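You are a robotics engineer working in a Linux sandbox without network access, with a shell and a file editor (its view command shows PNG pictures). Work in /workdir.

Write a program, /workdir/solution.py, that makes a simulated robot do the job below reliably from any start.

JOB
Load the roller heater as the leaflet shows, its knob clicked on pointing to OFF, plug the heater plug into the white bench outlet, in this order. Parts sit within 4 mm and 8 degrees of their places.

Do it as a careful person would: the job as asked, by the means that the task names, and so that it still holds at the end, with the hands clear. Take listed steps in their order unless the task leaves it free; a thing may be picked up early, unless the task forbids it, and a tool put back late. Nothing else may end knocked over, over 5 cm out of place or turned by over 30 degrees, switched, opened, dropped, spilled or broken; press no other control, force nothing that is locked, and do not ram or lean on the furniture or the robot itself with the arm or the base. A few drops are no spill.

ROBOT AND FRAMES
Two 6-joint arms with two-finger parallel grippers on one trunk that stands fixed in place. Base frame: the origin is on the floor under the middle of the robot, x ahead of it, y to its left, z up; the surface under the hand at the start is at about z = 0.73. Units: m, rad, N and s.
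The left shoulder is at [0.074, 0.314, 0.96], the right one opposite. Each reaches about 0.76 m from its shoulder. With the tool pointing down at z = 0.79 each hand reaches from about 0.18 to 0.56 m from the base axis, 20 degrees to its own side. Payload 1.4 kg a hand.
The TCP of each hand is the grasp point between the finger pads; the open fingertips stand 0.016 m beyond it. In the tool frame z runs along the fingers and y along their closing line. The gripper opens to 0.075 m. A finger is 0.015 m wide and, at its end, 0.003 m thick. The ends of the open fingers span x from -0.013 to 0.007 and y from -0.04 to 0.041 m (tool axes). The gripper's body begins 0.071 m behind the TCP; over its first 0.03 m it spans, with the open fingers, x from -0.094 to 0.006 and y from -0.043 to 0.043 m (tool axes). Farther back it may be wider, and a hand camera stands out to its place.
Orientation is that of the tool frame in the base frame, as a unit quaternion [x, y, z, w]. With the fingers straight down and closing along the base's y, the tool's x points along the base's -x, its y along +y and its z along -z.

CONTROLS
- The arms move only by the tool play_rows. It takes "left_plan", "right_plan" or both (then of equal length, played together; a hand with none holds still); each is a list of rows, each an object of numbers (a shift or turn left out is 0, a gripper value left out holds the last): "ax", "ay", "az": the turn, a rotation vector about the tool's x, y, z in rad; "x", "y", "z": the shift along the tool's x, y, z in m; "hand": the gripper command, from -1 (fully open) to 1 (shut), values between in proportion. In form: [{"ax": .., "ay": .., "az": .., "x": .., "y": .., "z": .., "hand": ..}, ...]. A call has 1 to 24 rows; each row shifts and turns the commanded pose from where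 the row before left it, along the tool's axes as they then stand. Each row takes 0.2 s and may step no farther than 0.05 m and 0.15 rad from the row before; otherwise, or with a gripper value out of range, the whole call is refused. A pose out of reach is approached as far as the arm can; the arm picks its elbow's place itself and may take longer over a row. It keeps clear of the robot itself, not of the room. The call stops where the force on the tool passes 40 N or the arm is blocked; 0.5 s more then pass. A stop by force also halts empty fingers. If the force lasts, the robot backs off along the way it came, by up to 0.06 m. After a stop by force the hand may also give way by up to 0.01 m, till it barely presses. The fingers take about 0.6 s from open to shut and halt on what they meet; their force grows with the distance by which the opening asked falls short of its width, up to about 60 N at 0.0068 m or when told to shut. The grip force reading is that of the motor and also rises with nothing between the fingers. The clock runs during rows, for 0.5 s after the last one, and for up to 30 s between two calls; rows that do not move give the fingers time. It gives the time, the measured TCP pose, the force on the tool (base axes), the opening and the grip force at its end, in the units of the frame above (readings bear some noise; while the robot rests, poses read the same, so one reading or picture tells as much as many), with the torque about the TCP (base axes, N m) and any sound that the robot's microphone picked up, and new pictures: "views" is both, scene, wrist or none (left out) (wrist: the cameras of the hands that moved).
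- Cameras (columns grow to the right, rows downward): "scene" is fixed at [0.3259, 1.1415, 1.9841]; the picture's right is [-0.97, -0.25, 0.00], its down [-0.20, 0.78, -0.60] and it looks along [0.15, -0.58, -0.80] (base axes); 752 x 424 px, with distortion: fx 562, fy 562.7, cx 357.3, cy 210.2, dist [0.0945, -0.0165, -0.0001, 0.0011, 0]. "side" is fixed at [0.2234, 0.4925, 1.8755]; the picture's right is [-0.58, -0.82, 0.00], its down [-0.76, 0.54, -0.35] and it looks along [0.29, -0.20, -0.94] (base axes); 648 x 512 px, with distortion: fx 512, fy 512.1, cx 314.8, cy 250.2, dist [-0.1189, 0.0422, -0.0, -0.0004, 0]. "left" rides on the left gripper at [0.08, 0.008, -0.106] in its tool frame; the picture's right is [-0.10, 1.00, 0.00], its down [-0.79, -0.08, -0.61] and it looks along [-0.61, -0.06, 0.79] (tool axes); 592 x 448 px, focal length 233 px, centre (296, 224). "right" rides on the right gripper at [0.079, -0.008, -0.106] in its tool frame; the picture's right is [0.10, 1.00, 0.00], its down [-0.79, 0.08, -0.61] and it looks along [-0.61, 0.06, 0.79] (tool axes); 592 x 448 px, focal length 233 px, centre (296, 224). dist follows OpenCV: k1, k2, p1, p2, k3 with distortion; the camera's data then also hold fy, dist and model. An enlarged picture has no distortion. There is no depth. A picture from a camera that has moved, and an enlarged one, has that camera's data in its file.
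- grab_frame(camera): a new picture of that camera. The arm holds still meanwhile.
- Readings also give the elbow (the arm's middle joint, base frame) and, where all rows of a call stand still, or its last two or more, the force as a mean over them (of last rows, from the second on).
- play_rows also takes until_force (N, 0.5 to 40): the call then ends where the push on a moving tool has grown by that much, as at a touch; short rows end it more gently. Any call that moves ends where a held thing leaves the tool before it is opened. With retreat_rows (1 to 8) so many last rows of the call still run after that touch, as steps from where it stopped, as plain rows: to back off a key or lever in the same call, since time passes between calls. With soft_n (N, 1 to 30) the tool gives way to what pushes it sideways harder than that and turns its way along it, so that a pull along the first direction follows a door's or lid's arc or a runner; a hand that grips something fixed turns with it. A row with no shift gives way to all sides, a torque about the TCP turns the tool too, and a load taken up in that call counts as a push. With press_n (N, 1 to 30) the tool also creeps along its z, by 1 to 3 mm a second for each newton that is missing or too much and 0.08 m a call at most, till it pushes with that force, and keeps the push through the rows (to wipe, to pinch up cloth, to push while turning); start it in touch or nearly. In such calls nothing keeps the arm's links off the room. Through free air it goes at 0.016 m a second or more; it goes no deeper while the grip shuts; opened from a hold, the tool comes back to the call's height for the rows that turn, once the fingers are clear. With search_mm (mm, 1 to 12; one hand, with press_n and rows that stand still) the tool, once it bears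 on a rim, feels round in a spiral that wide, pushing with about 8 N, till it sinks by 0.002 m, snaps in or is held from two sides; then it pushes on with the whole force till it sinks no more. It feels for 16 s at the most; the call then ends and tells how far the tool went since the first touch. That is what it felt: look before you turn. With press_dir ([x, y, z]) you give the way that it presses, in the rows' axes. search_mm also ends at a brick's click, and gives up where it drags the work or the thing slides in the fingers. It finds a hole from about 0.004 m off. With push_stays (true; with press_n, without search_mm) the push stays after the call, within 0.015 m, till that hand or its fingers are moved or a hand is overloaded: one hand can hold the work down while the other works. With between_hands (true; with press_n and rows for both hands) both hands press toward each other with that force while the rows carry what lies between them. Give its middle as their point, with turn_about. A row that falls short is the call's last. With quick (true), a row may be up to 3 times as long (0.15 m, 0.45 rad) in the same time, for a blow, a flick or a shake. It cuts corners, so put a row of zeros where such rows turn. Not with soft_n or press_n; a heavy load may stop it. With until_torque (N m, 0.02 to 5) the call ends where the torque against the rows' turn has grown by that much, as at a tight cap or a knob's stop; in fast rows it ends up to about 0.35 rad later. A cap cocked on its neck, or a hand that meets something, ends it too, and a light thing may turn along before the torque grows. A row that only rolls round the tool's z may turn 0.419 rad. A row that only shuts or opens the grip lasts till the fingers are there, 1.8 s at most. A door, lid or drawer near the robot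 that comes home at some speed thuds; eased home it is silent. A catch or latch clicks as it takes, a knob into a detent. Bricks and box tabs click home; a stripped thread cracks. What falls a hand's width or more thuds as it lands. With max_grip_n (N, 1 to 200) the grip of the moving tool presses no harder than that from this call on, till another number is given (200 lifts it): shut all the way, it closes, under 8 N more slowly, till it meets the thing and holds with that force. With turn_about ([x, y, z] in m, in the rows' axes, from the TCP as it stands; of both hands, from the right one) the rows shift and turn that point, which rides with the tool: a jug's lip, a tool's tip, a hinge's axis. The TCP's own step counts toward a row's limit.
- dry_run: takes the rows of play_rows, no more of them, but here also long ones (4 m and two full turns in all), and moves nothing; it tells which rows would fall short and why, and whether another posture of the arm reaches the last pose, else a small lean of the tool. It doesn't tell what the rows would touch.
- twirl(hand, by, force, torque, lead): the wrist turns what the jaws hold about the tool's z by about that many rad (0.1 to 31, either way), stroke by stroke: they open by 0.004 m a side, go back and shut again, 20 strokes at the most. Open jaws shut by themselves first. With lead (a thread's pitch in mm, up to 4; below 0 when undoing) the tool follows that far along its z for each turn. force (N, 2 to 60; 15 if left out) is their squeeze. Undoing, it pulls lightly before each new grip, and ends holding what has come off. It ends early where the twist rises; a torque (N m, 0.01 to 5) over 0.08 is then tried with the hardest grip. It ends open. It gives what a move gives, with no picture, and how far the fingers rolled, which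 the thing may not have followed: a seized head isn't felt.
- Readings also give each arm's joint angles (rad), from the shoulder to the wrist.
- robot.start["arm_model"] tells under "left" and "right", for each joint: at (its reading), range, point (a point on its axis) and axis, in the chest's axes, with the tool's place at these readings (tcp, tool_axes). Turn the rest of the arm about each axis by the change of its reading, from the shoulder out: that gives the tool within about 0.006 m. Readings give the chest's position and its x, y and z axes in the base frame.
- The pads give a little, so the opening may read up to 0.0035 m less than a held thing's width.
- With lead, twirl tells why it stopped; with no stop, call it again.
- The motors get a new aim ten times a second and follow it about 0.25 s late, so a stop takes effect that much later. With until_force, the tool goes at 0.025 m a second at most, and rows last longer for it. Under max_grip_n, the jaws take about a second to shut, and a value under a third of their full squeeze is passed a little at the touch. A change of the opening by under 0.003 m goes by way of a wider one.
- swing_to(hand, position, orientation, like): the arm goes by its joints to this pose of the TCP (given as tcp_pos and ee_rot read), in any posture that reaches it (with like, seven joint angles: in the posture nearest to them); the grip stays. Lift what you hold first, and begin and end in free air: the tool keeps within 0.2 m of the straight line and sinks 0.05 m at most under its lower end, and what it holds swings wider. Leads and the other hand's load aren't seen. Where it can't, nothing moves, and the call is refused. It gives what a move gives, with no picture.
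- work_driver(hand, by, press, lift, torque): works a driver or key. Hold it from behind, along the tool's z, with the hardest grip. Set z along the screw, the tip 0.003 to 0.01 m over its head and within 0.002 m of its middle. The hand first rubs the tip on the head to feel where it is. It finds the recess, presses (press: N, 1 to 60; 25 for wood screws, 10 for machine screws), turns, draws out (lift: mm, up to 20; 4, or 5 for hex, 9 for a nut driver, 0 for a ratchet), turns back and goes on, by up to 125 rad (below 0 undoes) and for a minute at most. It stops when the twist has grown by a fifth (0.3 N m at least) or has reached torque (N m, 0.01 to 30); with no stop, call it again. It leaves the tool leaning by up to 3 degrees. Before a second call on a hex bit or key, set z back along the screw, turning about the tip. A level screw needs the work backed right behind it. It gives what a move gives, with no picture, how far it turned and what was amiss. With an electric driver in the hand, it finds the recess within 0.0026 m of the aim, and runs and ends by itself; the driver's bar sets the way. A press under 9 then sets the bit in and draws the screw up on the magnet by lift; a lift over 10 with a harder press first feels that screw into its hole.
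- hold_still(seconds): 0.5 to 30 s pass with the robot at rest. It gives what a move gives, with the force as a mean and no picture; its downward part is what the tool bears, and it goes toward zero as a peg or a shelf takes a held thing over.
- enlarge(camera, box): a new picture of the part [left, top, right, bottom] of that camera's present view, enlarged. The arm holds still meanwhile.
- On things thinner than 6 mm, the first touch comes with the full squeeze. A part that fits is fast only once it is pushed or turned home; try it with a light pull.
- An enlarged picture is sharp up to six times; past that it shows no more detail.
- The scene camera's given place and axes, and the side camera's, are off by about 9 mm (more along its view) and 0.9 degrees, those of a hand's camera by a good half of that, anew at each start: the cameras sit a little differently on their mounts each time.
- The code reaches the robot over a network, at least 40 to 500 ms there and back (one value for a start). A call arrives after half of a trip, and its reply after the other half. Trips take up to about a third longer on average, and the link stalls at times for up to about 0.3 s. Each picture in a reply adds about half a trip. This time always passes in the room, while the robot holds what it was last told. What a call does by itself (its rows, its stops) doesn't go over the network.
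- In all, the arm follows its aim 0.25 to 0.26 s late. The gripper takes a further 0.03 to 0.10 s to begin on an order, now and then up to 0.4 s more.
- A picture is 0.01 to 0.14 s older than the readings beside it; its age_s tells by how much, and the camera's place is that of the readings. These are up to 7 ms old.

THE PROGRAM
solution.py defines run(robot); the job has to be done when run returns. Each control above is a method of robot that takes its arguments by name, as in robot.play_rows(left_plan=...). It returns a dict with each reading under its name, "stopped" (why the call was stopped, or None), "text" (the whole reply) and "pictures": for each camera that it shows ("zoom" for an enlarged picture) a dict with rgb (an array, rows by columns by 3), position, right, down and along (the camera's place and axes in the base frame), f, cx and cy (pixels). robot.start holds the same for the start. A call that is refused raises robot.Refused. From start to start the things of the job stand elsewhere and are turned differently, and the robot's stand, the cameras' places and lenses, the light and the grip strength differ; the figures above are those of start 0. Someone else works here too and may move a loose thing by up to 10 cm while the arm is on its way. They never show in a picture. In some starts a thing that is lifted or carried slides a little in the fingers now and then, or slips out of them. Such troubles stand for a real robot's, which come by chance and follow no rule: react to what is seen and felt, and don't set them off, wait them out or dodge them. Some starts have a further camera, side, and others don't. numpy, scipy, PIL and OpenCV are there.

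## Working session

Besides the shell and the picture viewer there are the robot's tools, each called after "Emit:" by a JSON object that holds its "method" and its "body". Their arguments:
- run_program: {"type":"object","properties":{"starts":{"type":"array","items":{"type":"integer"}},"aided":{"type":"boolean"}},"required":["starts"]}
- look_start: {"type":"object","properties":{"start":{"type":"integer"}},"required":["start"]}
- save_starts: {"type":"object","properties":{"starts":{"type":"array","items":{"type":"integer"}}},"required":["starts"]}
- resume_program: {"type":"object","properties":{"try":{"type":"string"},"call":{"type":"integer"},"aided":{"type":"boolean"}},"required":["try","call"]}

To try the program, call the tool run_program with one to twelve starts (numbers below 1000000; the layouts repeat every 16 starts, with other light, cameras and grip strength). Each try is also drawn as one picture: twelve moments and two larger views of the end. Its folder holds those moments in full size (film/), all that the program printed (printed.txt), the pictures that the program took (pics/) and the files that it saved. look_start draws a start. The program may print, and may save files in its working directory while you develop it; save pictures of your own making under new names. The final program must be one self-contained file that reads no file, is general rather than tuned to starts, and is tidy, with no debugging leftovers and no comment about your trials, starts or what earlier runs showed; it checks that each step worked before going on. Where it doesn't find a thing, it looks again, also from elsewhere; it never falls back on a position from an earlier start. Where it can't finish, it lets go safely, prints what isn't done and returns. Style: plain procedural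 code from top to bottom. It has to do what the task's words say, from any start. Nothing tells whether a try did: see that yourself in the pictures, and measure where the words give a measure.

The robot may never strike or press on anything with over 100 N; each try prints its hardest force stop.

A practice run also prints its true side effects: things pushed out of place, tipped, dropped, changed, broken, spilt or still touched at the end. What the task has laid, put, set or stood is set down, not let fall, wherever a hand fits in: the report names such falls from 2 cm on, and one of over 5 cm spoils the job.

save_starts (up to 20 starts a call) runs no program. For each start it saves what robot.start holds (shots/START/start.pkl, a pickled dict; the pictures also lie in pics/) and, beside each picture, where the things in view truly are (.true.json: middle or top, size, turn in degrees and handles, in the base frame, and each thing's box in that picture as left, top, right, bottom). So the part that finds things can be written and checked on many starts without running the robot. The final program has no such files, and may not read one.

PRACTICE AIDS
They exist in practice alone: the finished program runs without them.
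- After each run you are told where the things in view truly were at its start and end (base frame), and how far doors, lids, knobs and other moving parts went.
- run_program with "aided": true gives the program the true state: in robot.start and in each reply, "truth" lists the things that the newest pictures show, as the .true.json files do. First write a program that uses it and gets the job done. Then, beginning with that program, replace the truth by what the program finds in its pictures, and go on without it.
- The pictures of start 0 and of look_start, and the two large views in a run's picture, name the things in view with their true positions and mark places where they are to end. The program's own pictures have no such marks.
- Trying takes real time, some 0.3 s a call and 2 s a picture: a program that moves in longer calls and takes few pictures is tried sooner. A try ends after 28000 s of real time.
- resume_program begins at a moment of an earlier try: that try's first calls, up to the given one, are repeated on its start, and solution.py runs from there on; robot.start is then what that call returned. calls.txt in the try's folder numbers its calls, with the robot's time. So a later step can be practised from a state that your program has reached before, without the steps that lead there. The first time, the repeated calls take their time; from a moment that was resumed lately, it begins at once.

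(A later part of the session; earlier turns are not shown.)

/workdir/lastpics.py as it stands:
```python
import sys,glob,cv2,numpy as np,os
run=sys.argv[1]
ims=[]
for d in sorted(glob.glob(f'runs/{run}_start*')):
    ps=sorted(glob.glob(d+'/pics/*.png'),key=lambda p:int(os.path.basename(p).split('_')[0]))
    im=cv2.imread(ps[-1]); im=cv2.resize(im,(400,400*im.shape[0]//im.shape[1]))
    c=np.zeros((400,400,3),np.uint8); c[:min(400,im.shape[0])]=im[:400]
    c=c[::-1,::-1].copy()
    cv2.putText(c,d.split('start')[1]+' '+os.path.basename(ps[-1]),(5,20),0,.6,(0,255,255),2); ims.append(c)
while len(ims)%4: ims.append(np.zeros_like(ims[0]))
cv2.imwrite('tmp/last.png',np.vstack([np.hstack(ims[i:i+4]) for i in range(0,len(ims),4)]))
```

View /workdir/tmp/last.png

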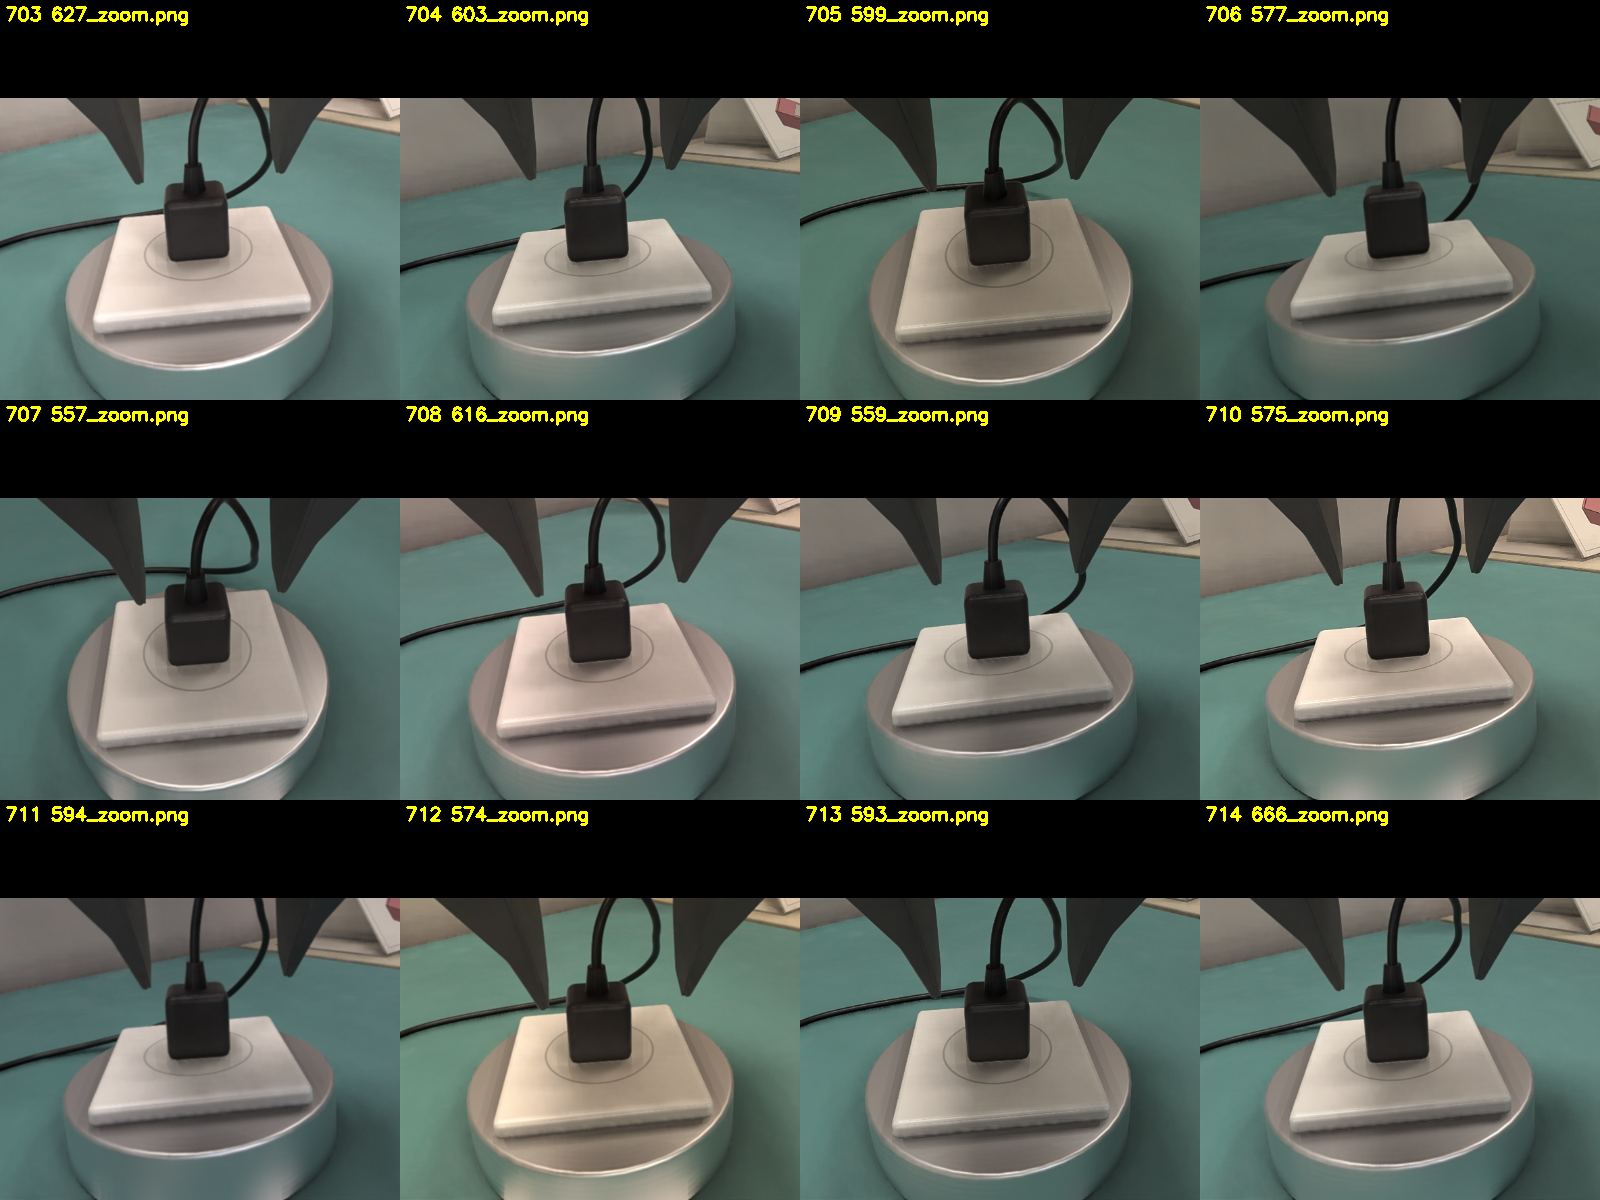

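View /workdir/runs/068_start714/film.png

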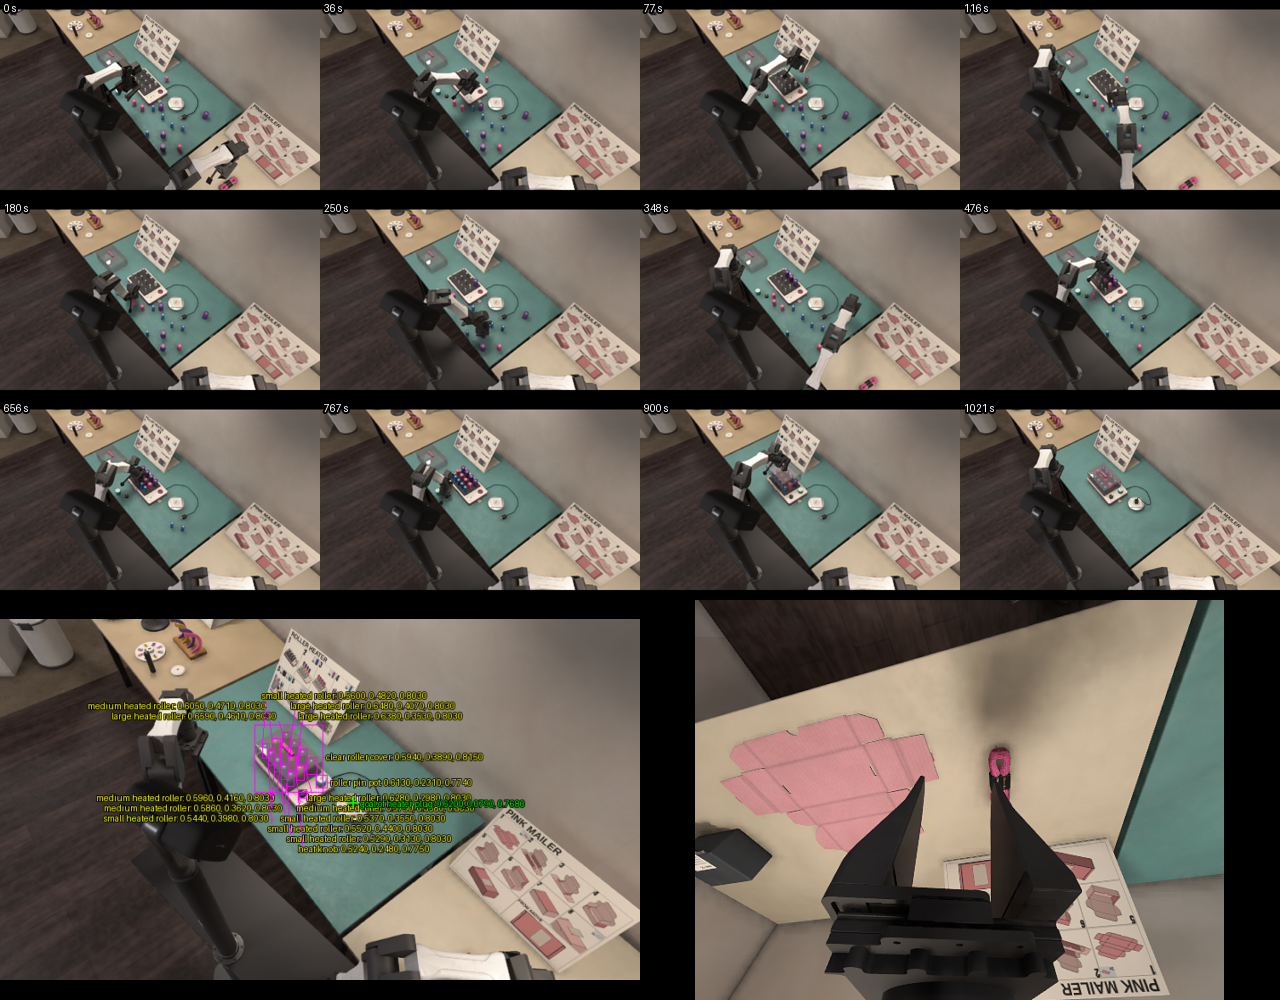

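Emit:
{"method": "run_program", "body": {"starts": [715,716,717,718,719,720,721,722,723,724,725,726]}}

```text
start 715: the program ran to its end; ended at 1058 s after 543 calls; force stops 0; side effects: none; picture: runs/069_start715/film.png
truly, at the start (base frame, m): large heated roller middle [0.585, -0.285, 0.761], turned 70.0 degrees; large heated roller middle [0.501, -0.248, 0.761], turned -162.0 degrees; large heated roller middle [0.455, -0.016, 0.761], turned 27.0 degrees; large heated roller middle [0.395, -0.05, 0.761], turned 134.0 degrees; medium heated roller middle [0.403, 0.028, 0.761], turned -86.0 degrees; medium heated roller middle [0.534, 0.002, 0.761], turned 134.0 degrees; medium heated roller middle [0.445, -0.097, 0.761], turned 117.0 degrees; medium heated roller middle [0.479, 0.349, 0.761], turned -47.0 degrees; small heated roller middle [0.405, 0.318, 0.761], turned 3.0 degrees; small heated roller middle [0.427, 0.12, 0.761], turned -100.0 degrees; small heated roller middle [0.36, 0.107, 0.761], turned 112.0 degrees; small heated roller middle [0.337, -0.078, 0.761], turned -58.0 degrees; small heated roller middle [0.377, -0.169, 0.761], turned 17.0 degrees; roller pin pot middle [0.424, 0.47, 0.752], turned 93.0 degrees; clear roller cover middle [0.625, 0.566, 0.779], turned -131.0 degrees; heat knob middle [0.394, 0.193, 0.739], turned -31.0 degrees
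truly, at the end (base frame, m): large heated roller middle [0.658, 0.319, 0.803], turned 88.0 degrees; large heated roller middle [0.649, 0.265, 0.803], turned -133.0 degrees; large heated roller middle [0.628, 0.157, 0.803], turned 75.0 degrees; large heated roller middle [0.638, 0.211, 0.803], turned 173.0 degrees; medium heated roller middle [0.586, 0.221, 0.803], turned -49.0 degrees; medium heated roller middle [0.595, 0.275, 0.803], turned 153.0 degrees; medium heated roller middle [0.605, 0.329, 0.803], turned 156.0 degrees; medium heated roller middle [0.576, 0.166, 0.803], turned -69.0 degrees; small heated roller middle [0.529, 0.171, 0.803], turned -8.0 degrees; small heated roller middle [0.537, 0.214, 0.803], turned -91.0 degrees; small heated roller middle [0.544, 0.256, 0.803], turned 122.0 degrees; small heated roller middle [0.552, 0.299, 0.803], turned -9.0 degrees; small heated roller middle [0.56, 0.341, 0.803], turned 65.0 degrees; roller pin pot middle [0.612, 0.09, 0.774], turned 81.0 degrees; clear roller cover middle [0.594, 0.247, 0.815], turned 80.0 degrees; heat knob middle [0.524, 0.107, 0.775], turned -101.0 degrees
The heater is loaded and plugged in.

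start 716: the program ran to its end; ended at 1104 s after 546 calls; force stops 0; side effects: none; picture: runs/069_start716/film.png
truly, at the start (base frame, m): large heated roller middle [0.397, 0.197, 0.761], turned 118.0 degrees; large heated roller middle [0.382, -0.221, 0.761], turned 163.0 degrees; large heated roller middle [0.654, -0.176, 0.761], turned 82.0 degrees; large heated roller middle [0.486, 0.053, 0.761], turned -37.0 degrees; medium heated roller middle [0.465, -0.048, 0.761], turned 175.0 degrees; medium heated roller middle [0.45, 0.323, 0.761], turned -20.0 degrees; medium heated roller middle [0.418, -0.159, 0.761], turned 130.0 degrees; medium heated roller middle [0.338, 0.042, 0.761], turned -148.0 degrees; small heated roller middle [0.501, -0.084, 0.761], turned 122.0 degrees; small heated roller middle [0.553, -0.211, 0.761], turned -104.0 degrees; small heated roller middle [0.386, 0.085, 0.761], turned -38.0 degrees; small heated roller middle [0.525, -0.137, 0.761], turned 140.0 degrees; small heated roller middle [0.385, -0.121, 0.761], turned 140.0 degrees; roller pin pot middle [0.423, 0.493, 0.752], turned 139.0 degrees; clear roller cover middle [0.584, 0.652, 0.779], turned 59.0 degrees; heat knob middle [0.428, 0.389, 0.739], turned 61.0 degrees
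truly, at the end (base frame, m): large heated roller middle [0.629, 0.228, 0.803], turned 128.0 degrees; large heated roller middle [0.648, 0.336, 0.803], turned -137.0 degrees; large heated roller middle [0.658, 0.39, 0.803], turned 131.0 degrees; large heated roller middle [0.638, 0.282, 0.803], turned -28.0 degrees; medium heated roller middle [0.595, 0.346, 0.803], turned -155.0 degrees; medium heated roller middle [0.576, 0.237, 0.803], turned -30.0 degrees; medium heated roller middle [0.606, 0.4, 0.803], turned 170.0 degrees; medium heated roller middle [0.586, 0.291, 0.803], turned -118.0 degrees; small heated roller middle [0.537, 0.284, 0.803], turned 152.0 degrees; small heated roller middle [0.56, 0.411, 0.803], turned -64.0 degrees; small heated roller middle [0.529, 0.243, 0.803], turned -17.0 degrees; small heated roller middle [0.552, 0.37, 0.803], turned 169.0 degrees; small heated roller middle [0.544, 0.327, 0.803], turned 170.0 degrees; roller pin pot middle [0.612, 0.161, 0.774], turned 119.0 degrees; clear roller cover middle [0.594, 0.317, 0.815], turned 80.0 degrees; heat knob middle [0.524, 0.177, 0.775], turned -102.0 degrees
The heater is loaded and plugged in.

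start 717: the program ran to its end; ended at 883 s after 506 calls; force stops 0; side effects: none; picture: runs/069_start717/film.png
truly, at the start (base frame, m): large heated roller middle [0.398, -0.228, 0.761], turned 25.0 degrees; large heated roller middle [0.277, 0.124, 0.761], turned 84.0 degrees; large heated roller middle [0.368, 0.398, 0.761], turned 83.0 degrees; large heated roller middle [0.324, -0.054, 0.761], turned 33.0 degrees; medium heated roller middle [0.346, 0.102, 0.761], turned 68.0 degrees; medium heated roller middle [0.351, 0.01, 0.761], turned -66.0 degrees; medium heated roller middle [0.254, -0.023, 0.761], turned 68.0 degrees; medium heated roller middle [0.318, 0.328, 0.761], turned 161.0 degrees; small heated roller middle [0.44, 0.042, 0.761], turned 75.0 degrees; small heated roller middle [0.397, -0.06, 0.761], turned 16.0 degrees; small heated roller middle [0.318, -0.168, 0.761], turned -160.0 degrees; small heated roller middle [0.295, 0.051, 0.761], turned -148.0 degrees; small heated roller middle [0.523, -0.19, 0.761], turned -30.0 degrees; roller pin pot middle [0.391, 0.48, 0.752], turned -175.0 degrees; clear roller cover middle [0.577, 0.608, 0.779], turned -100.0 degrees; heat knob middle [0.407, 0.743, 0.739], turned -56.0 degrees
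truly, at the end (base frame, m): large heated roller middle [0.587, 0.39, 0.803], turned 146.0 degrees; large heated roller middle [0.568, 0.282, 0.803], turned -174.0 degrees; large heated roller middle [0.558, 0.227, 0.803], turned 54.0 degrees; large heated roller middle [0.578, 0.336, 0.803], turned 154.0 degrees; medium heated roller middle [0.515, 0.292, 0.803], turned 90.0 degrees; medium heated roller middle [0.525, 0.346, 0.803], turned -25.0 degrees; medium heated roller middle [0.535, 0.4, 0.803], turned 138.0 degrees; medium heated roller middle [0.505, 0.237, 0.803], turned -168.0 degrees; small heated roller middle [0.458, 0.243, 0.803], turned 96.0 degrees; small heated roller middle [0.474, 0.327, 0.803], turned 58.0 degrees; small heated roller middle [0.482, 0.369, 0.803], turned -99.0 degrees; small heated roller middle [0.466, 0.285, 0.803], turned -107.0 degrees; small heated roller middle [0.489, 0.412, 0.803], turned -18.0 degrees; roller pin pot middle [0.542, 0.161, 0.774], turned 165.0 degrees; clear roller cover middle [0.525, 0.318, 0.815], turned -100.0 degrees; heat knob middle [0.453, 0.177, 0.775], turned -101.0 degrees
The heater is loaded and plugged in.

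start 718: the program ran to its end; ended at 993 s after 586 calls; force stops 0; side effects: none; picture: runs/069_start718/film.png
truly, at the start (base frame, m): large heated roller middle [0.449, -0.087, 0.761], turned -82.0 degrees; large heated roller middle [0.399, 0.068, 0.761], turned -102.0 degrees; large heated roller middle [0.441, 0.253, 0.761], turned -166.0 degrees; large heated roller middle [0.481, -0.173, 0.761], turned -21.0 degrees; medium heated roller middle [0.388, -0.284, 0.761], turned 45.0 degrees; medium heated roller middle [0.363, -0.062, 0.761], turned 136.0 degrees; medium heated roller middle [0.32, -0.17, 0.761], turned -4.0 degrees; medium heated roller middle [0.781, 0.141, 0.761], turned 104.0 degrees; small heated roller middle [0.395, -0.209, 0.761], turned 153.0 degrees; small heated roller middle [0.495, 0.062, 0.761], turned -77.0 degrees; small heated roller middle [0.598, -0.291, 0.761], turned 57.0 degrees; small heated roller middle [0.388, -0.113, 0.761], turned -109.0 degrees; small heated roller middle [0.402, 0.164, 0.761], turned -126.0 degrees; roller pin pot middle [0.457, 0.365, 0.752], turned 82.0 degrees; clear roller cover middle [0.605, 0.566, 0.779], turned -127.0 degrees; heat knob middle [0.44, 0.474, 0.739], turned 53.0 degrees
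truly, at the end (base frame, m): large heated roller middle [0.648, 0.265, 0.803], turned -43.0 degrees; large heated roller middle [0.638, 0.211, 0.803], turned -93.0 degrees; large heated roller middle [0.628, 0.157, 0.803], turned -177.0 degrees; large heated roller middle [0.658, 0.32, 0.803], turned 16.0 degrees; medium heated roller middle [0.605, 0.329, 0.803], turned 103.0 degrees; medium heated roller middle [0.586, 0.221, 0.803], turned 174.0 degrees; medium heated roller middle [0.596, 0.275, 0.803], turned 45.0 degrees; medium heated roller middle [0.576, 0.167, 0.803], turned 66.0 degrees; small heated roller middle [0.552, 0.298, 0.803], turned -157.0 degrees; small heated roller middle [0.537, 0.214, 0.803], turned -58.0 degrees; small heated roller middle [0.56, 0.341, 0.803], turned 115.0 degrees; small heated roller middle [0.544, 0.256, 0.803], turned -80.0 degrees; small heated roller middle [0.529, 0.172, 0.803], turned -117.0 degrees; roller pin pot middle [0.612, 0.09, 0.774], turned 80.0 degrees; clear roller cover middle [0.595, 0.246, 0.815], turned 80.0 degrees; heat knob middle [0.524, 0.107, 0.775], turned -100.0 degrees
The heater is loaded and plugged in.

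start 719: the program ran to its end; ended at 986 s after 565 calls; force stops 0; side effects: none; picture: runs/069_start719/film.png
truly, at the start (base frame, m): large heated roller middle [0.292, -0.116, 0.761], turned -91.0 degrees; large heated roller middle [0.405, -0.213, 0.761], turned -60.0 degrees; large heated roller middle [0.391, 0.259, 0.761], turned -162.0 degrees; large heated roller middle [0.424, -0.13, 0.761], turned 109.0 degrees; medium heated roller middle [0.383, 0.128, 0.761], turned -61.0 degrees; medium heated roller middle [0.412, 0.03, 0.761], turned -136.0 degrees; medium heated roller middle [0.441, 0.222, 0.761], turned 77.0 degrees; medium heated roller middle [0.721, 0.242, 0.761], turned -9.0 degrees; small heated roller middle [0.4, 0.375, 0.761], turned -162.0 degrees; small heated roller middle [0.481, -0.019, 0.761], turned -141.0 degrees; small heated roller middle [0.492, -0.092, 0.761], turned 174.0 degrees; small heated roller middle [0.431, 0.158, 0.761], turned 139.0 degrees; small heated roller middle [0.361, -0.037, 0.761], turned -169.0 degrees; roller pin pot middle [0.499, 0.601, 0.752], turned 141.0 degrees; clear roller cover middle [0.684, 0.702, 0.779], turned -138.0 degrees; heat knob middle [0.464, 0.325, 0.739], turned -133.0 degrees
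truly, at the end (base frame, m): large heated roller middle [0.639, 0.282, 0.803], turned -53.0 degrees; large heated roller middle [0.659, 0.39, 0.803], turned -11.0 degrees; large heated roller middle [0.629, 0.227, 0.803], turned -162.0 degrees; large heated roller middle [0.649, 0.336, 0.803], turned 138.0 degrees; medium heated roller middle [0.596, 0.346, 0.803], turned -61.0 degrees; medium heated roller middle [0.606, 0.4, 0.803], turned -106.0 degrees; medium heated roller middle [0.576, 0.238, 0.803], turned 76.0 degrees; medium heated roller middle [0.586, 0.291, 0.803], turned -41.0 degrees; small heated roller middle [0.529, 0.242, 0.803], turned 177.0 degrees; small heated roller middle [0.544, 0.327, 0.803], turned -111.0 degrees; small heated roller middle [0.56, 0.411, 0.803], turned -155.0 degrees; small heated roller middle [0.537, 0.285, 0.803], turned 149.0 degrees; small heated roller middle [0.552, 0.37, 0.803], turned -117.0 degrees; roller pin pot middle [0.612, 0.161, 0.774], turned 121.0 degrees; clear roller cover middle [0.595, 0.318, 0.815], turned -100.0 degrees; heat knob middle [0.524, 0.177, 0.775], turned -102.0 degrees
The large roller slipped out of the left hand.
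The heater is loaded and plugged in.

start 720: the program ran to its end; ended at 877 s after 510 calls; force stops 0; side effects: none; picture: runs/069_start720/film.png
truly, at the start (base frame, m): large heated roller middle [0.477, 0.337, 0.761], turned -142.0 degrees; large heated roller middle [0.433, 0.075, 0.761], turned -24.0 degrees; large heated roller middle [0.508, 0.097, 0.761], turned -69.0 degrees; large heated roller middle [0.436, -0.225, 0.761], turned 172.0 degrees; medium heated roller middle [0.479, -0.094, 0.761], turned 158.0 degrees; medium heated roller middle [0.441, 0.292, 0.761], turned 103.0 degrees; medium heated roller middle [0.376, 0.279, 0.761], turned 64.0 degrees; medium heated roller middle [0.454, 0.406, 0.761], turned -67.0 degrees; small heated roller middle [0.417, 0.215, 0.761], turned -25.0 degrees; small heated roller middle [0.397, -0.074, 0.761], turned -104.0 degrees; small heated roller middle [0.34, 0.004, 0.761], turned -75.0 degrees; small heated roller middle [0.335, -0.125, 0.761], turned 124.0 degrees; small heated roller middle [0.365, 0.099, 0.761], turned 174.0 degrees; roller pin pot middle [0.486, 0.692, 0.752], turned 125.0 degrees; clear roller cover middle [0.648, 0.608, 0.779], turned -100.0 degrees; heat knob middle [0.381, 0.443, 0.739], turned 22.0 degrees
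truly, at the end (base frame, m): large heated roller middle [0.628, 0.227, 0.803], turned 179.0 degrees; large heated roller middle [0.638, 0.282, 0.803], turned -16.0 degrees; large heated roller middle [0.649, 0.336, 0.803], turned -62.0 degrees; large heated roller middle [0.658, 0.39, 0.803], turned -152.0 degrees; medium heated roller middle [0.605, 0.4, 0.803], turned -166.0 degrees; medium heated roller middle [0.585, 0.292, 0.803], turned 90.0 degrees; medium heated roller middle [0.575, 0.237, 0.803], turned 62.0 degrees; medium heated roller middle [0.596, 0.346, 0.803], turned -90.0 degrees; small heated roller middle [0.529, 0.243, 0.803], turned -18.0 degrees; small heated roller middle [0.552, 0.37, 0.803], turned -68.0 degrees; small heated roller middle [0.544, 0.327, 0.803], turned -38.0 degrees; small heated roller middle [0.56, 0.412, 0.803], turned 170.0 degrees; small heated roller middle [0.537, 0.285, 0.803], turned -169.0 degrees; roller pin pot middle [0.612, 0.16, 0.774], turned 91.0 degrees; clear roller cover middle [0.595, 0.317, 0.815], turned -101.0 degrees; heat knob middle [0.524, 0.177, 0.775], turned -101.0 degrees
The heater is loaded and plugged in.

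start 721: the program ran to its end; ended at 1088 s after 522 calls; force stops 0; side effects: none; picture: runs/069_start721/film.png
truly, at the start (base frame, m): large heated roller middle [0.33, 0.051, 0.761], turned 64.0 degrees; large heated roller middle [0.377, -0.134, 0.761], turned 84.0 degrees; large heated roller middle [0.713, 0.347, 0.761], turned -117.0 degrees; large heated roller middle [0.297, -0.083, 0.761], turned -55.0 degrees; medium heated roller middle [0.513, -0.08, 0.761], turned -48.0 degrees; medium heated roller middle [0.737, 0.131, 0.761], turned 143.0 degrees; medium heated roller middle [0.447, 0.154, 0.761], turned -94.0 degrees; medium heated roller middle [0.389, 0.265, 0.761], turned -14.0 degrees; small heated roller middle [0.367, 0.118, 0.761], turned 38.0 degrees; small heated roller middle [0.517, 0.13, 0.761], turned 170.0 degrees; small heated roller middle [0.441, 0.387, 0.761], turned 1.0 degrees; small heated roller middle [0.494, 0.025, 0.761], turned -97.0 degrees; small heated roller middle [0.356, 0.313, 0.761], turned 96.0 degrees; roller pin pot middle [0.408, 0.491, 0.752], turned -127.0 degrees; clear roller cover middle [0.621, 0.697, 0.779], turned -93.0 degrees; heat knob middle [0.457, 0.444, 0.739], turned 51.0 degrees
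truly, at the end (base frame, m): large heated roller middle [0.639, 0.353, 0.803], turned 94.0 degrees; large heated roller middle [0.658, 0.461, 0.803], turned 133.0 degrees; large heated roller middle [0.628, 0.298, 0.803], turned -120.0 degrees; large heated roller middle [0.649, 0.406, 0.803], turned -5.0 degrees; medium heated roller middle [0.606, 0.471, 0.803], turned -10.0 degrees; medium heated roller middle [0.596, 0.417, 0.803], turned 141.0 degrees; medium heated roller middle [0.585, 0.362, 0.803], turned -85.0 degrees; medium heated roller middle [0.576, 0.308, 0.803], turned 4.0 degrees; small heated roller middle [0.544, 0.398, 0.803], turned 58.0 degrees; small heated roller middle [0.552, 0.44, 0.803], turned 178.0 degrees; small heated roller middle [0.537, 0.355, 0.803], turned -20.0 degrees; small heated roller middle [0.56, 0.482, 0.803], turned -80.0 degrees; small heated roller middle [0.529, 0.313, 0.803], turned 95.0 degrees; roller pin pot middle [0.612, 0.231, 0.774], turned -138.0 degrees; clear roller cover middle [0.596, 0.389, 0.815], turned -100.0 degrees; heat knob middle [0.524, 0.248, 0.775], turned -102.0 degrees
The heater is loaded and plugged in.

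start 722: the program ran to its end; ended at 1068 s after 535 calls; force stops 0; side effects: none; picture: runs/069_start722/film.png
truly, at the start (base frame, m): large heated roller middle [0.442, -0.094, 0.761], turned -117.0 degrees; large heated roller middle [0.344, 0.052, 0.761], turned -35.0 degrees; large heated roller middle [0.403, 0.113, 0.761], turned 99.0 degrees; large heated roller middle [0.461, -0.193, 0.761], turned -52.0 degrees; medium heated roller middle [0.359, -0.028, 0.761], turned 80.0 degrees; medium heated roller middle [0.507, -0.013, 0.761], turned 134.0 degrees; medium heated roller middle [0.632, -0.248, 0.761], turned 97.0 degrees; medium heated roller middle [0.395, 0.379, 0.761], turned -28.0 degrees; small heated roller middle [0.413, -0.28, 0.761], turned -171.0 degrees; small heated roller middle [0.34, -0.106, 0.761], turned 141.0 degrees; small heated roller middle [0.354, -0.178, 0.761], turned 53.0 degrees; small heated roller middle [0.431, 0.199, 0.761], turned 62.0 degrees; small heated roller middle [0.305, -0.133, 0.761], turned -156.0 degrees; roller pin pot middle [0.483, 0.654, 0.752], turned -117.0 degrees; clear roller cover middle [0.632, 0.551, 0.779], turned -104.0 degrees; heat knob middle [0.471, 0.447, 0.739], turned 125.0 degrees
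truly, at the end (base frame, m): large heated roller middle [0.648, 0.265, 0.803], turned -88.0 degrees; large heated roller middle [0.639, 0.211, 0.803], turned -16.0 degrees; large heated roller middle [0.628, 0.157, 0.803], turned 118.0 degrees; large heated roller middle [0.658, 0.319, 0.803], turned -21.0 degrees; medium heated roller middle [0.586, 0.221, 0.803], turned 121.0 degrees; medium heated roller middle [0.596, 0.275, 0.803], turned 164.0 degrees; medium heated roller middle [0.605, 0.329, 0.803], turned 156.0 degrees; medium heated roller middle [0.575, 0.167, 0.803], turned -48.0 degrees; small heated roller middle [0.56, 0.341, 0.803], turned -115.0 degrees; small heated roller middle [0.537, 0.214, 0.803], turned -120.0 degrees; small heated roller middle [0.552, 0.298, 0.803], turned 102.0 degrees; small heated roller middle [0.529, 0.172, 0.803], turned 71.0 degrees; small heated roller middle [0.544, 0.256, 0.803], turned -117.0 degrees; roller pin pot middle [0.611, 0.09, 0.774], turned -147.0 degrees; clear roller cover middle [0.594, 0.247, 0.815], turned -100.0 degrees; heat knob middle [0.524, 0.107, 0.775], turned -101.0 degrees
The heater is loaded and plugged in.

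start 723: the program ran to its end; ended at 901 s after 497 calls; force stops 0; side effects: none; picture: runs/069_start723/film.png
truly, at the start (base frame, m): large heated roller middle [0.35, 0.126, 0.761], turned -117.0 degrees; large heated roller middle [0.405, 0.067, 0.761], turned 56.0 degrees; large heated roller middle [0.37, 0.195, 0.761], turned 131.0 degrees; large heated roller middle [0.287, -0.008, 0.761], turned 176.0 degrees; medium heated roller middle [0.395, -0.063, 0.761], turned 141.0 degrees; medium heated roller middle [0.379, 0.439, 0.761], turned 35.0 degrees; medium heated roller middle [0.324, -0.092, 0.761], turned -119.0 degrees; medium heated roller middle [0.469, 0.021, 0.761], turned -147.0 degrees; small heated roller middle [0.476, -0.219, 0.761], turned 164.0 degrees; small heated roller middle [0.335, 0.039, 0.761], turned 67.0 degrees; small heated roller middle [0.344, 0.261, 0.761], turned 77.0 degrees; small heated roller middle [0.264, 0.054, 0.761], turned -21.0 degrees; small heated roller middle [0.428, -0.007, 0.761], turned -108.0 degrees; roller pin pot middle [0.423, 0.714, 0.752], turned -158.0 degrees; clear roller cover middle [0.576, 0.754, 0.779], turned 135.0 degrees; heat knob middle [0.523, 0.553, 0.739], turned -62.0 degrees
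truly, at the end (base frame, m): large heated roller middle [0.603, 0.317, 0.803], turned -39.0 degrees; large heated roller middle [0.613, 0.371, 0.803], turned 135.0 degrees; large heated roller middle [0.593, 0.264, 0.803], turned 160.0 degrees; large heated roller middle [0.623, 0.426, 0.803], turned -75.0 degrees; medium heated roller middle [0.56, 0.381, 0.803], turned 167.0 degrees; medium heated roller middle [0.54, 0.273, 0.803], turned 14.0 degrees; medium heated roller middle [0.57, 0.435, 0.803], turned -71.0 degrees; medium heated roller middle [0.55, 0.327, 0.803], turned -158.0 degrees; small heated roller middle [0.524, 0.447, 0.803], turned -156.0 degrees; small heated roller middle [0.501, 0.32, 0.803], turned 97.0 degrees; small heated roller middle [0.493, 0.277, 0.803], turned 106.0 degrees; small heated roller middle [0.509, 0.362, 0.803], turned 37.0 degrees; small heated roller middle [0.517, 0.405, 0.803], turned -80.0 degrees; roller pin pot middle [0.577, 0.196, 0.774], turned 161.0 degrees; clear roller cover middle [0.56, 0.354, 0.815], turned 80.0 degrees; heat knob middle [0.488, 0.213, 0.775], turned -100.0 degrees
The heater is loaded and plugged in.

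start 724: the program ran to its end; ended at 952 s after 546 calls; force stops 0; side effects: none; picture: runs/069_start724/film.png
truly, at the start (base frame, m): large heated roller middle [0.375, 0.026, 0.761], turned -83.0 degrees; large heated roller middle [0.445, -0.233, 0.761], turned -51.0 degrees; large heated roller middle [0.312, -0.118, 0.761], turned -77.0 degrees; large heated roller middle [0.462, -0.085, 0.761], turned 112.0 degrees; medium heated roller middle [0.437, 0.097, 0.761], turned 95.0 degrees; medium heated roller middle [0.513, 0.07, 0.761], turned -110.0 degrees; medium heated roller middle [0.764, 0.182, 0.761], turned 42.0 degrees; medium heated roller middle [0.455, 0.228, 0.761], turned 167.0 degrees; small heated roller middle [0.444, 0.339, 0.761], turned -112.0 degrees; small heated roller middle [0.367, 0.136, 0.761], turned -93.0 degrees; small heated roller middle [0.496, -0.033, 0.761], turned 26.0 degrees; small heated roller middle [0.61, -0.225, 0.761], turned 69.0 degrees; small heated roller middle [0.485, -0.173, 0.761], turned 76.0 degrees; roller pin pot middle [0.455, 0.437, 0.752], turned -82.0 degrees; clear roller cover middle [0.647, 0.623, 0.779], turned -100.0 degrees; heat knob middle [0.434, 0.583, 0.739], turned 161.0 degrees
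truly, at the end (base frame, m): large heated roller middle [0.628, 0.228, 0.803], turned -54.0 degrees; large heated roller middle [0.658, 0.39, 0.803], turned -22.0 degrees; large heated roller middle [0.648, 0.336, 0.803], turned -38.0 degrees; large heated roller middle [0.638, 0.282, 0.803], turned 121.0 degrees; medium heated roller middle [0.595, 0.345, 0.803], turned 113.0 degrees; medium heated roller middle [0.605, 0.4, 0.803], turned -91.0 degrees; medium heated roller middle [0.576, 0.237, 0.803], turned -1.0 degrees; medium heated roller middle [0.586, 0.292, 0.803], turned 166.0 degrees; small heated roller middle [0.529, 0.242, 0.803], turned -123.0 degrees; small heated roller middle [0.537, 0.285, 0.803], turned -74.0 degrees; small heated roller middle [0.544, 0.327, 0.803], turned 56.0 degrees; small heated roller middle [0.56, 0.412, 0.803], turned 127.0 degrees; small heated roller middle [0.552, 0.369, 0.803], turned 114.0 degrees; roller pin pot middle [0.612, 0.161, 0.774], turned -93.0 degrees; clear roller cover middle [0.596, 0.318, 0.815], turned -101.0 degrees; heat knob middle [0.524, 0.177, 0.775], turned -100.0 degrees
The heater is loaded and plugged in.

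start 725: the program ran to its end; ended at 1116 s after 549 calls; force stops 0; side effects: none; picture: runs/069_start725/film.png
truly, at the start (base frame, m): large heated roller middle [0.381, 0.25, 0.761], turned -34.0 degrees; large heated roller middle [0.412, -0.173, 0.761], turned -62.0 degrees; large heated roller middle [0.719, 0.15, 0.761], turned -103.0 degrees; large heated roller middle [0.362, -0.049, 0.761], turned -24.0 degrees; medium heated roller middle [0.494, 0.031, 0.761], turned -172.0 degrees; medium heated roller middle [0.44, 0.309, 0.761], turned -7.0 degrees; medium heated roller middle [0.289, 0.129, 0.761], turned -162.0 degrees; medium heated roller middle [0.4, 0.028, 0.761], turned -22.0 degrees; small heated roller middle [0.394, 0.352, 0.761], turned 170.0 degrees; small heated roller middle [0.47, -0.259, 0.761], turned 161.0 degrees; small heated roller middle [0.357, 0.19, 0.761], turned 43.0 degrees; small heated roller middle [0.321, -0.172, 0.761], turned -38.0 degrees; small heated roller middle [0.564, -0.257, 0.761], turned -40.0 degrees; roller pin pot middle [0.498, 0.527, 0.752], turned 145.0 degrees; clear roller cover middle [0.607, 0.651, 0.779], turned 132.0 degrees; heat knob middle [0.454, 0.449, 0.739], turned -20.0 degrees
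truly, at the end (base frame, m): large heated roller middle [0.593, 0.192, 0.803], turned -21.0 degrees; large heated roller middle [0.623, 0.355, 0.803], turned 31.0 degrees; large heated roller middle [0.603, 0.247, 0.803], turned -137.0 degrees; large heated roller middle [0.613, 0.301, 0.803], turned 80.0 degrees; medium heated roller middle [0.57, 0.364, 0.803], turned -150.0 degrees; medium heated roller middle [0.54, 0.202, 0.803], turned -13.0 degrees; medium heated roller middle [0.55, 0.257, 0.803], turned -110.0 degrees; medium heated roller middle [0.56, 0.31, 0.803], turned 11.0 degrees; small heated roller middle [0.494, 0.207, 0.803], turned 153.0 degrees; small heated roller middle [0.517, 0.334, 0.803], turned -165.0 degrees; small heated roller middle [0.501, 0.249, 0.803], turned 46.0 degrees; small heated roller middle [0.509, 0.292, 0.803], turned 14.0 degrees; small heated roller middle [0.524, 0.377, 0.803], turned 26.0 degrees; roller pin pot middle [0.577, 0.126, 0.774], turned 128.0 degrees; clear roller cover middle [0.561, 0.282, 0.815], turned 80.0 degrees; heat knob middle [0.488, 0.142, 0.775], turned -100.0 degrees
The heater is loaded and plugged in.

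start 726: the program ran to its end; ended at 962 s after 533 calls; force stops 0; side effects: none; picture: runs/069_start726/film.png
truly, at the start (base frame, m): large heated roller middle [0.401, -0.078, 0.761], turned -87.0 degrees; large heated roller middle [0.379, -0.211, 0.761], turned -6.0 degrees; large heated roller middle [0.436, 0.313, 0.761], turned 99.0 degrees; large heated roller middle [0.427, -0.288, 0.761], turned -38.0 degrees; medium heated roller middle [0.522, -0.032, 0.761], turned -27.0 degrees; medium heated roller middle [0.396, 0.187, 0.761], turned 124.0 degrees; medium heated roller middle [0.46, -0.137, 0.761], turned 66.0 degrees; medium heated roller middle [0.322, -0.138, 0.761], turned -36.0 degrees; small heated roller middle [0.523, -0.114, 0.761], turned -20.0 degrees; small heated roller middle [0.695, 0.02, 0.761], turned -124.0 degrees; small heated roller middle [0.484, -0.208, 0.761], turned 125.0 degrees; small heated roller middle [0.445, 0.039, 0.761], turned -169.0 degrees; small heated roller middle [0.573, -0.285, 0.761], turned 35.0 degrees; roller pin pot middle [0.512, 0.431, 0.752], turned 147.0 degrees; clear roller cover middle [0.646, 0.557, 0.779], turned -98.0 degrees; heat knob middle [0.461, 0.384, 0.739], turned -126.0 degrees
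truly, at the end (base frame, m): large heated roller middle [0.638, 0.211, 0.803], turned -55.0 degrees; large heated roller middle [0.648, 0.266, 0.803], turned 33.0 degrees; large heated roller middle [0.628, 0.157, 0.803], turned 88.0 degrees; large heated roller middle [0.659, 0.32, 0.803], turned 2.0 degrees; medium heated roller middle [0.586, 0.221, 0.803], turned -7.0 degrees; medium heated roller middle [0.575, 0.167, 0.803], turned 134.0 degrees; medium heated roller middle [0.596, 0.275, 0.803], turned 105.0 degrees; medium heated roller middle [0.605, 0.329, 0.803], turned 14.0 degrees; small heated roller middle [0.536, 0.214, 0.803], turned 0.0 degrees; small heated roller middle [0.552, 0.299, 0.803], turned -144.0 degrees; small heated roller middle [0.544, 0.256, 0.803], turned 158.0 degrees; small heated roller middle [0.529, 0.172, 0.803], turned -151.0 degrees; small heated roller middle [0.56, 0.341, 0.803], turned 96.0 degrees; roller pin pot middle [0.612, 0.09, 0.774], turned 137.0 degrees; clear roller cover middle [0.594, 0.247, 0.815], turned -100.0 degrees; heat knob middle [0.524, 0.107, 0.775], turned -100.0 degrees
The heater is loaded and plugged in.
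```

```bash
cd /workdir; python lastpics.py 069; cmp solution.py old/final_v5.py && cmp solution.py runs/069_start726/solution.py && echo "same file as tried"; cat runs/06[89]_*/printed.txt | sed 's/in\./in.\n/g' | sort | uniq -c
```

```text
same file as tried
     24 
     24 The heater is loaded and plugged in.
      1 The large roller slipped out of the left hand.
```

View /workdir/tmp/last.png

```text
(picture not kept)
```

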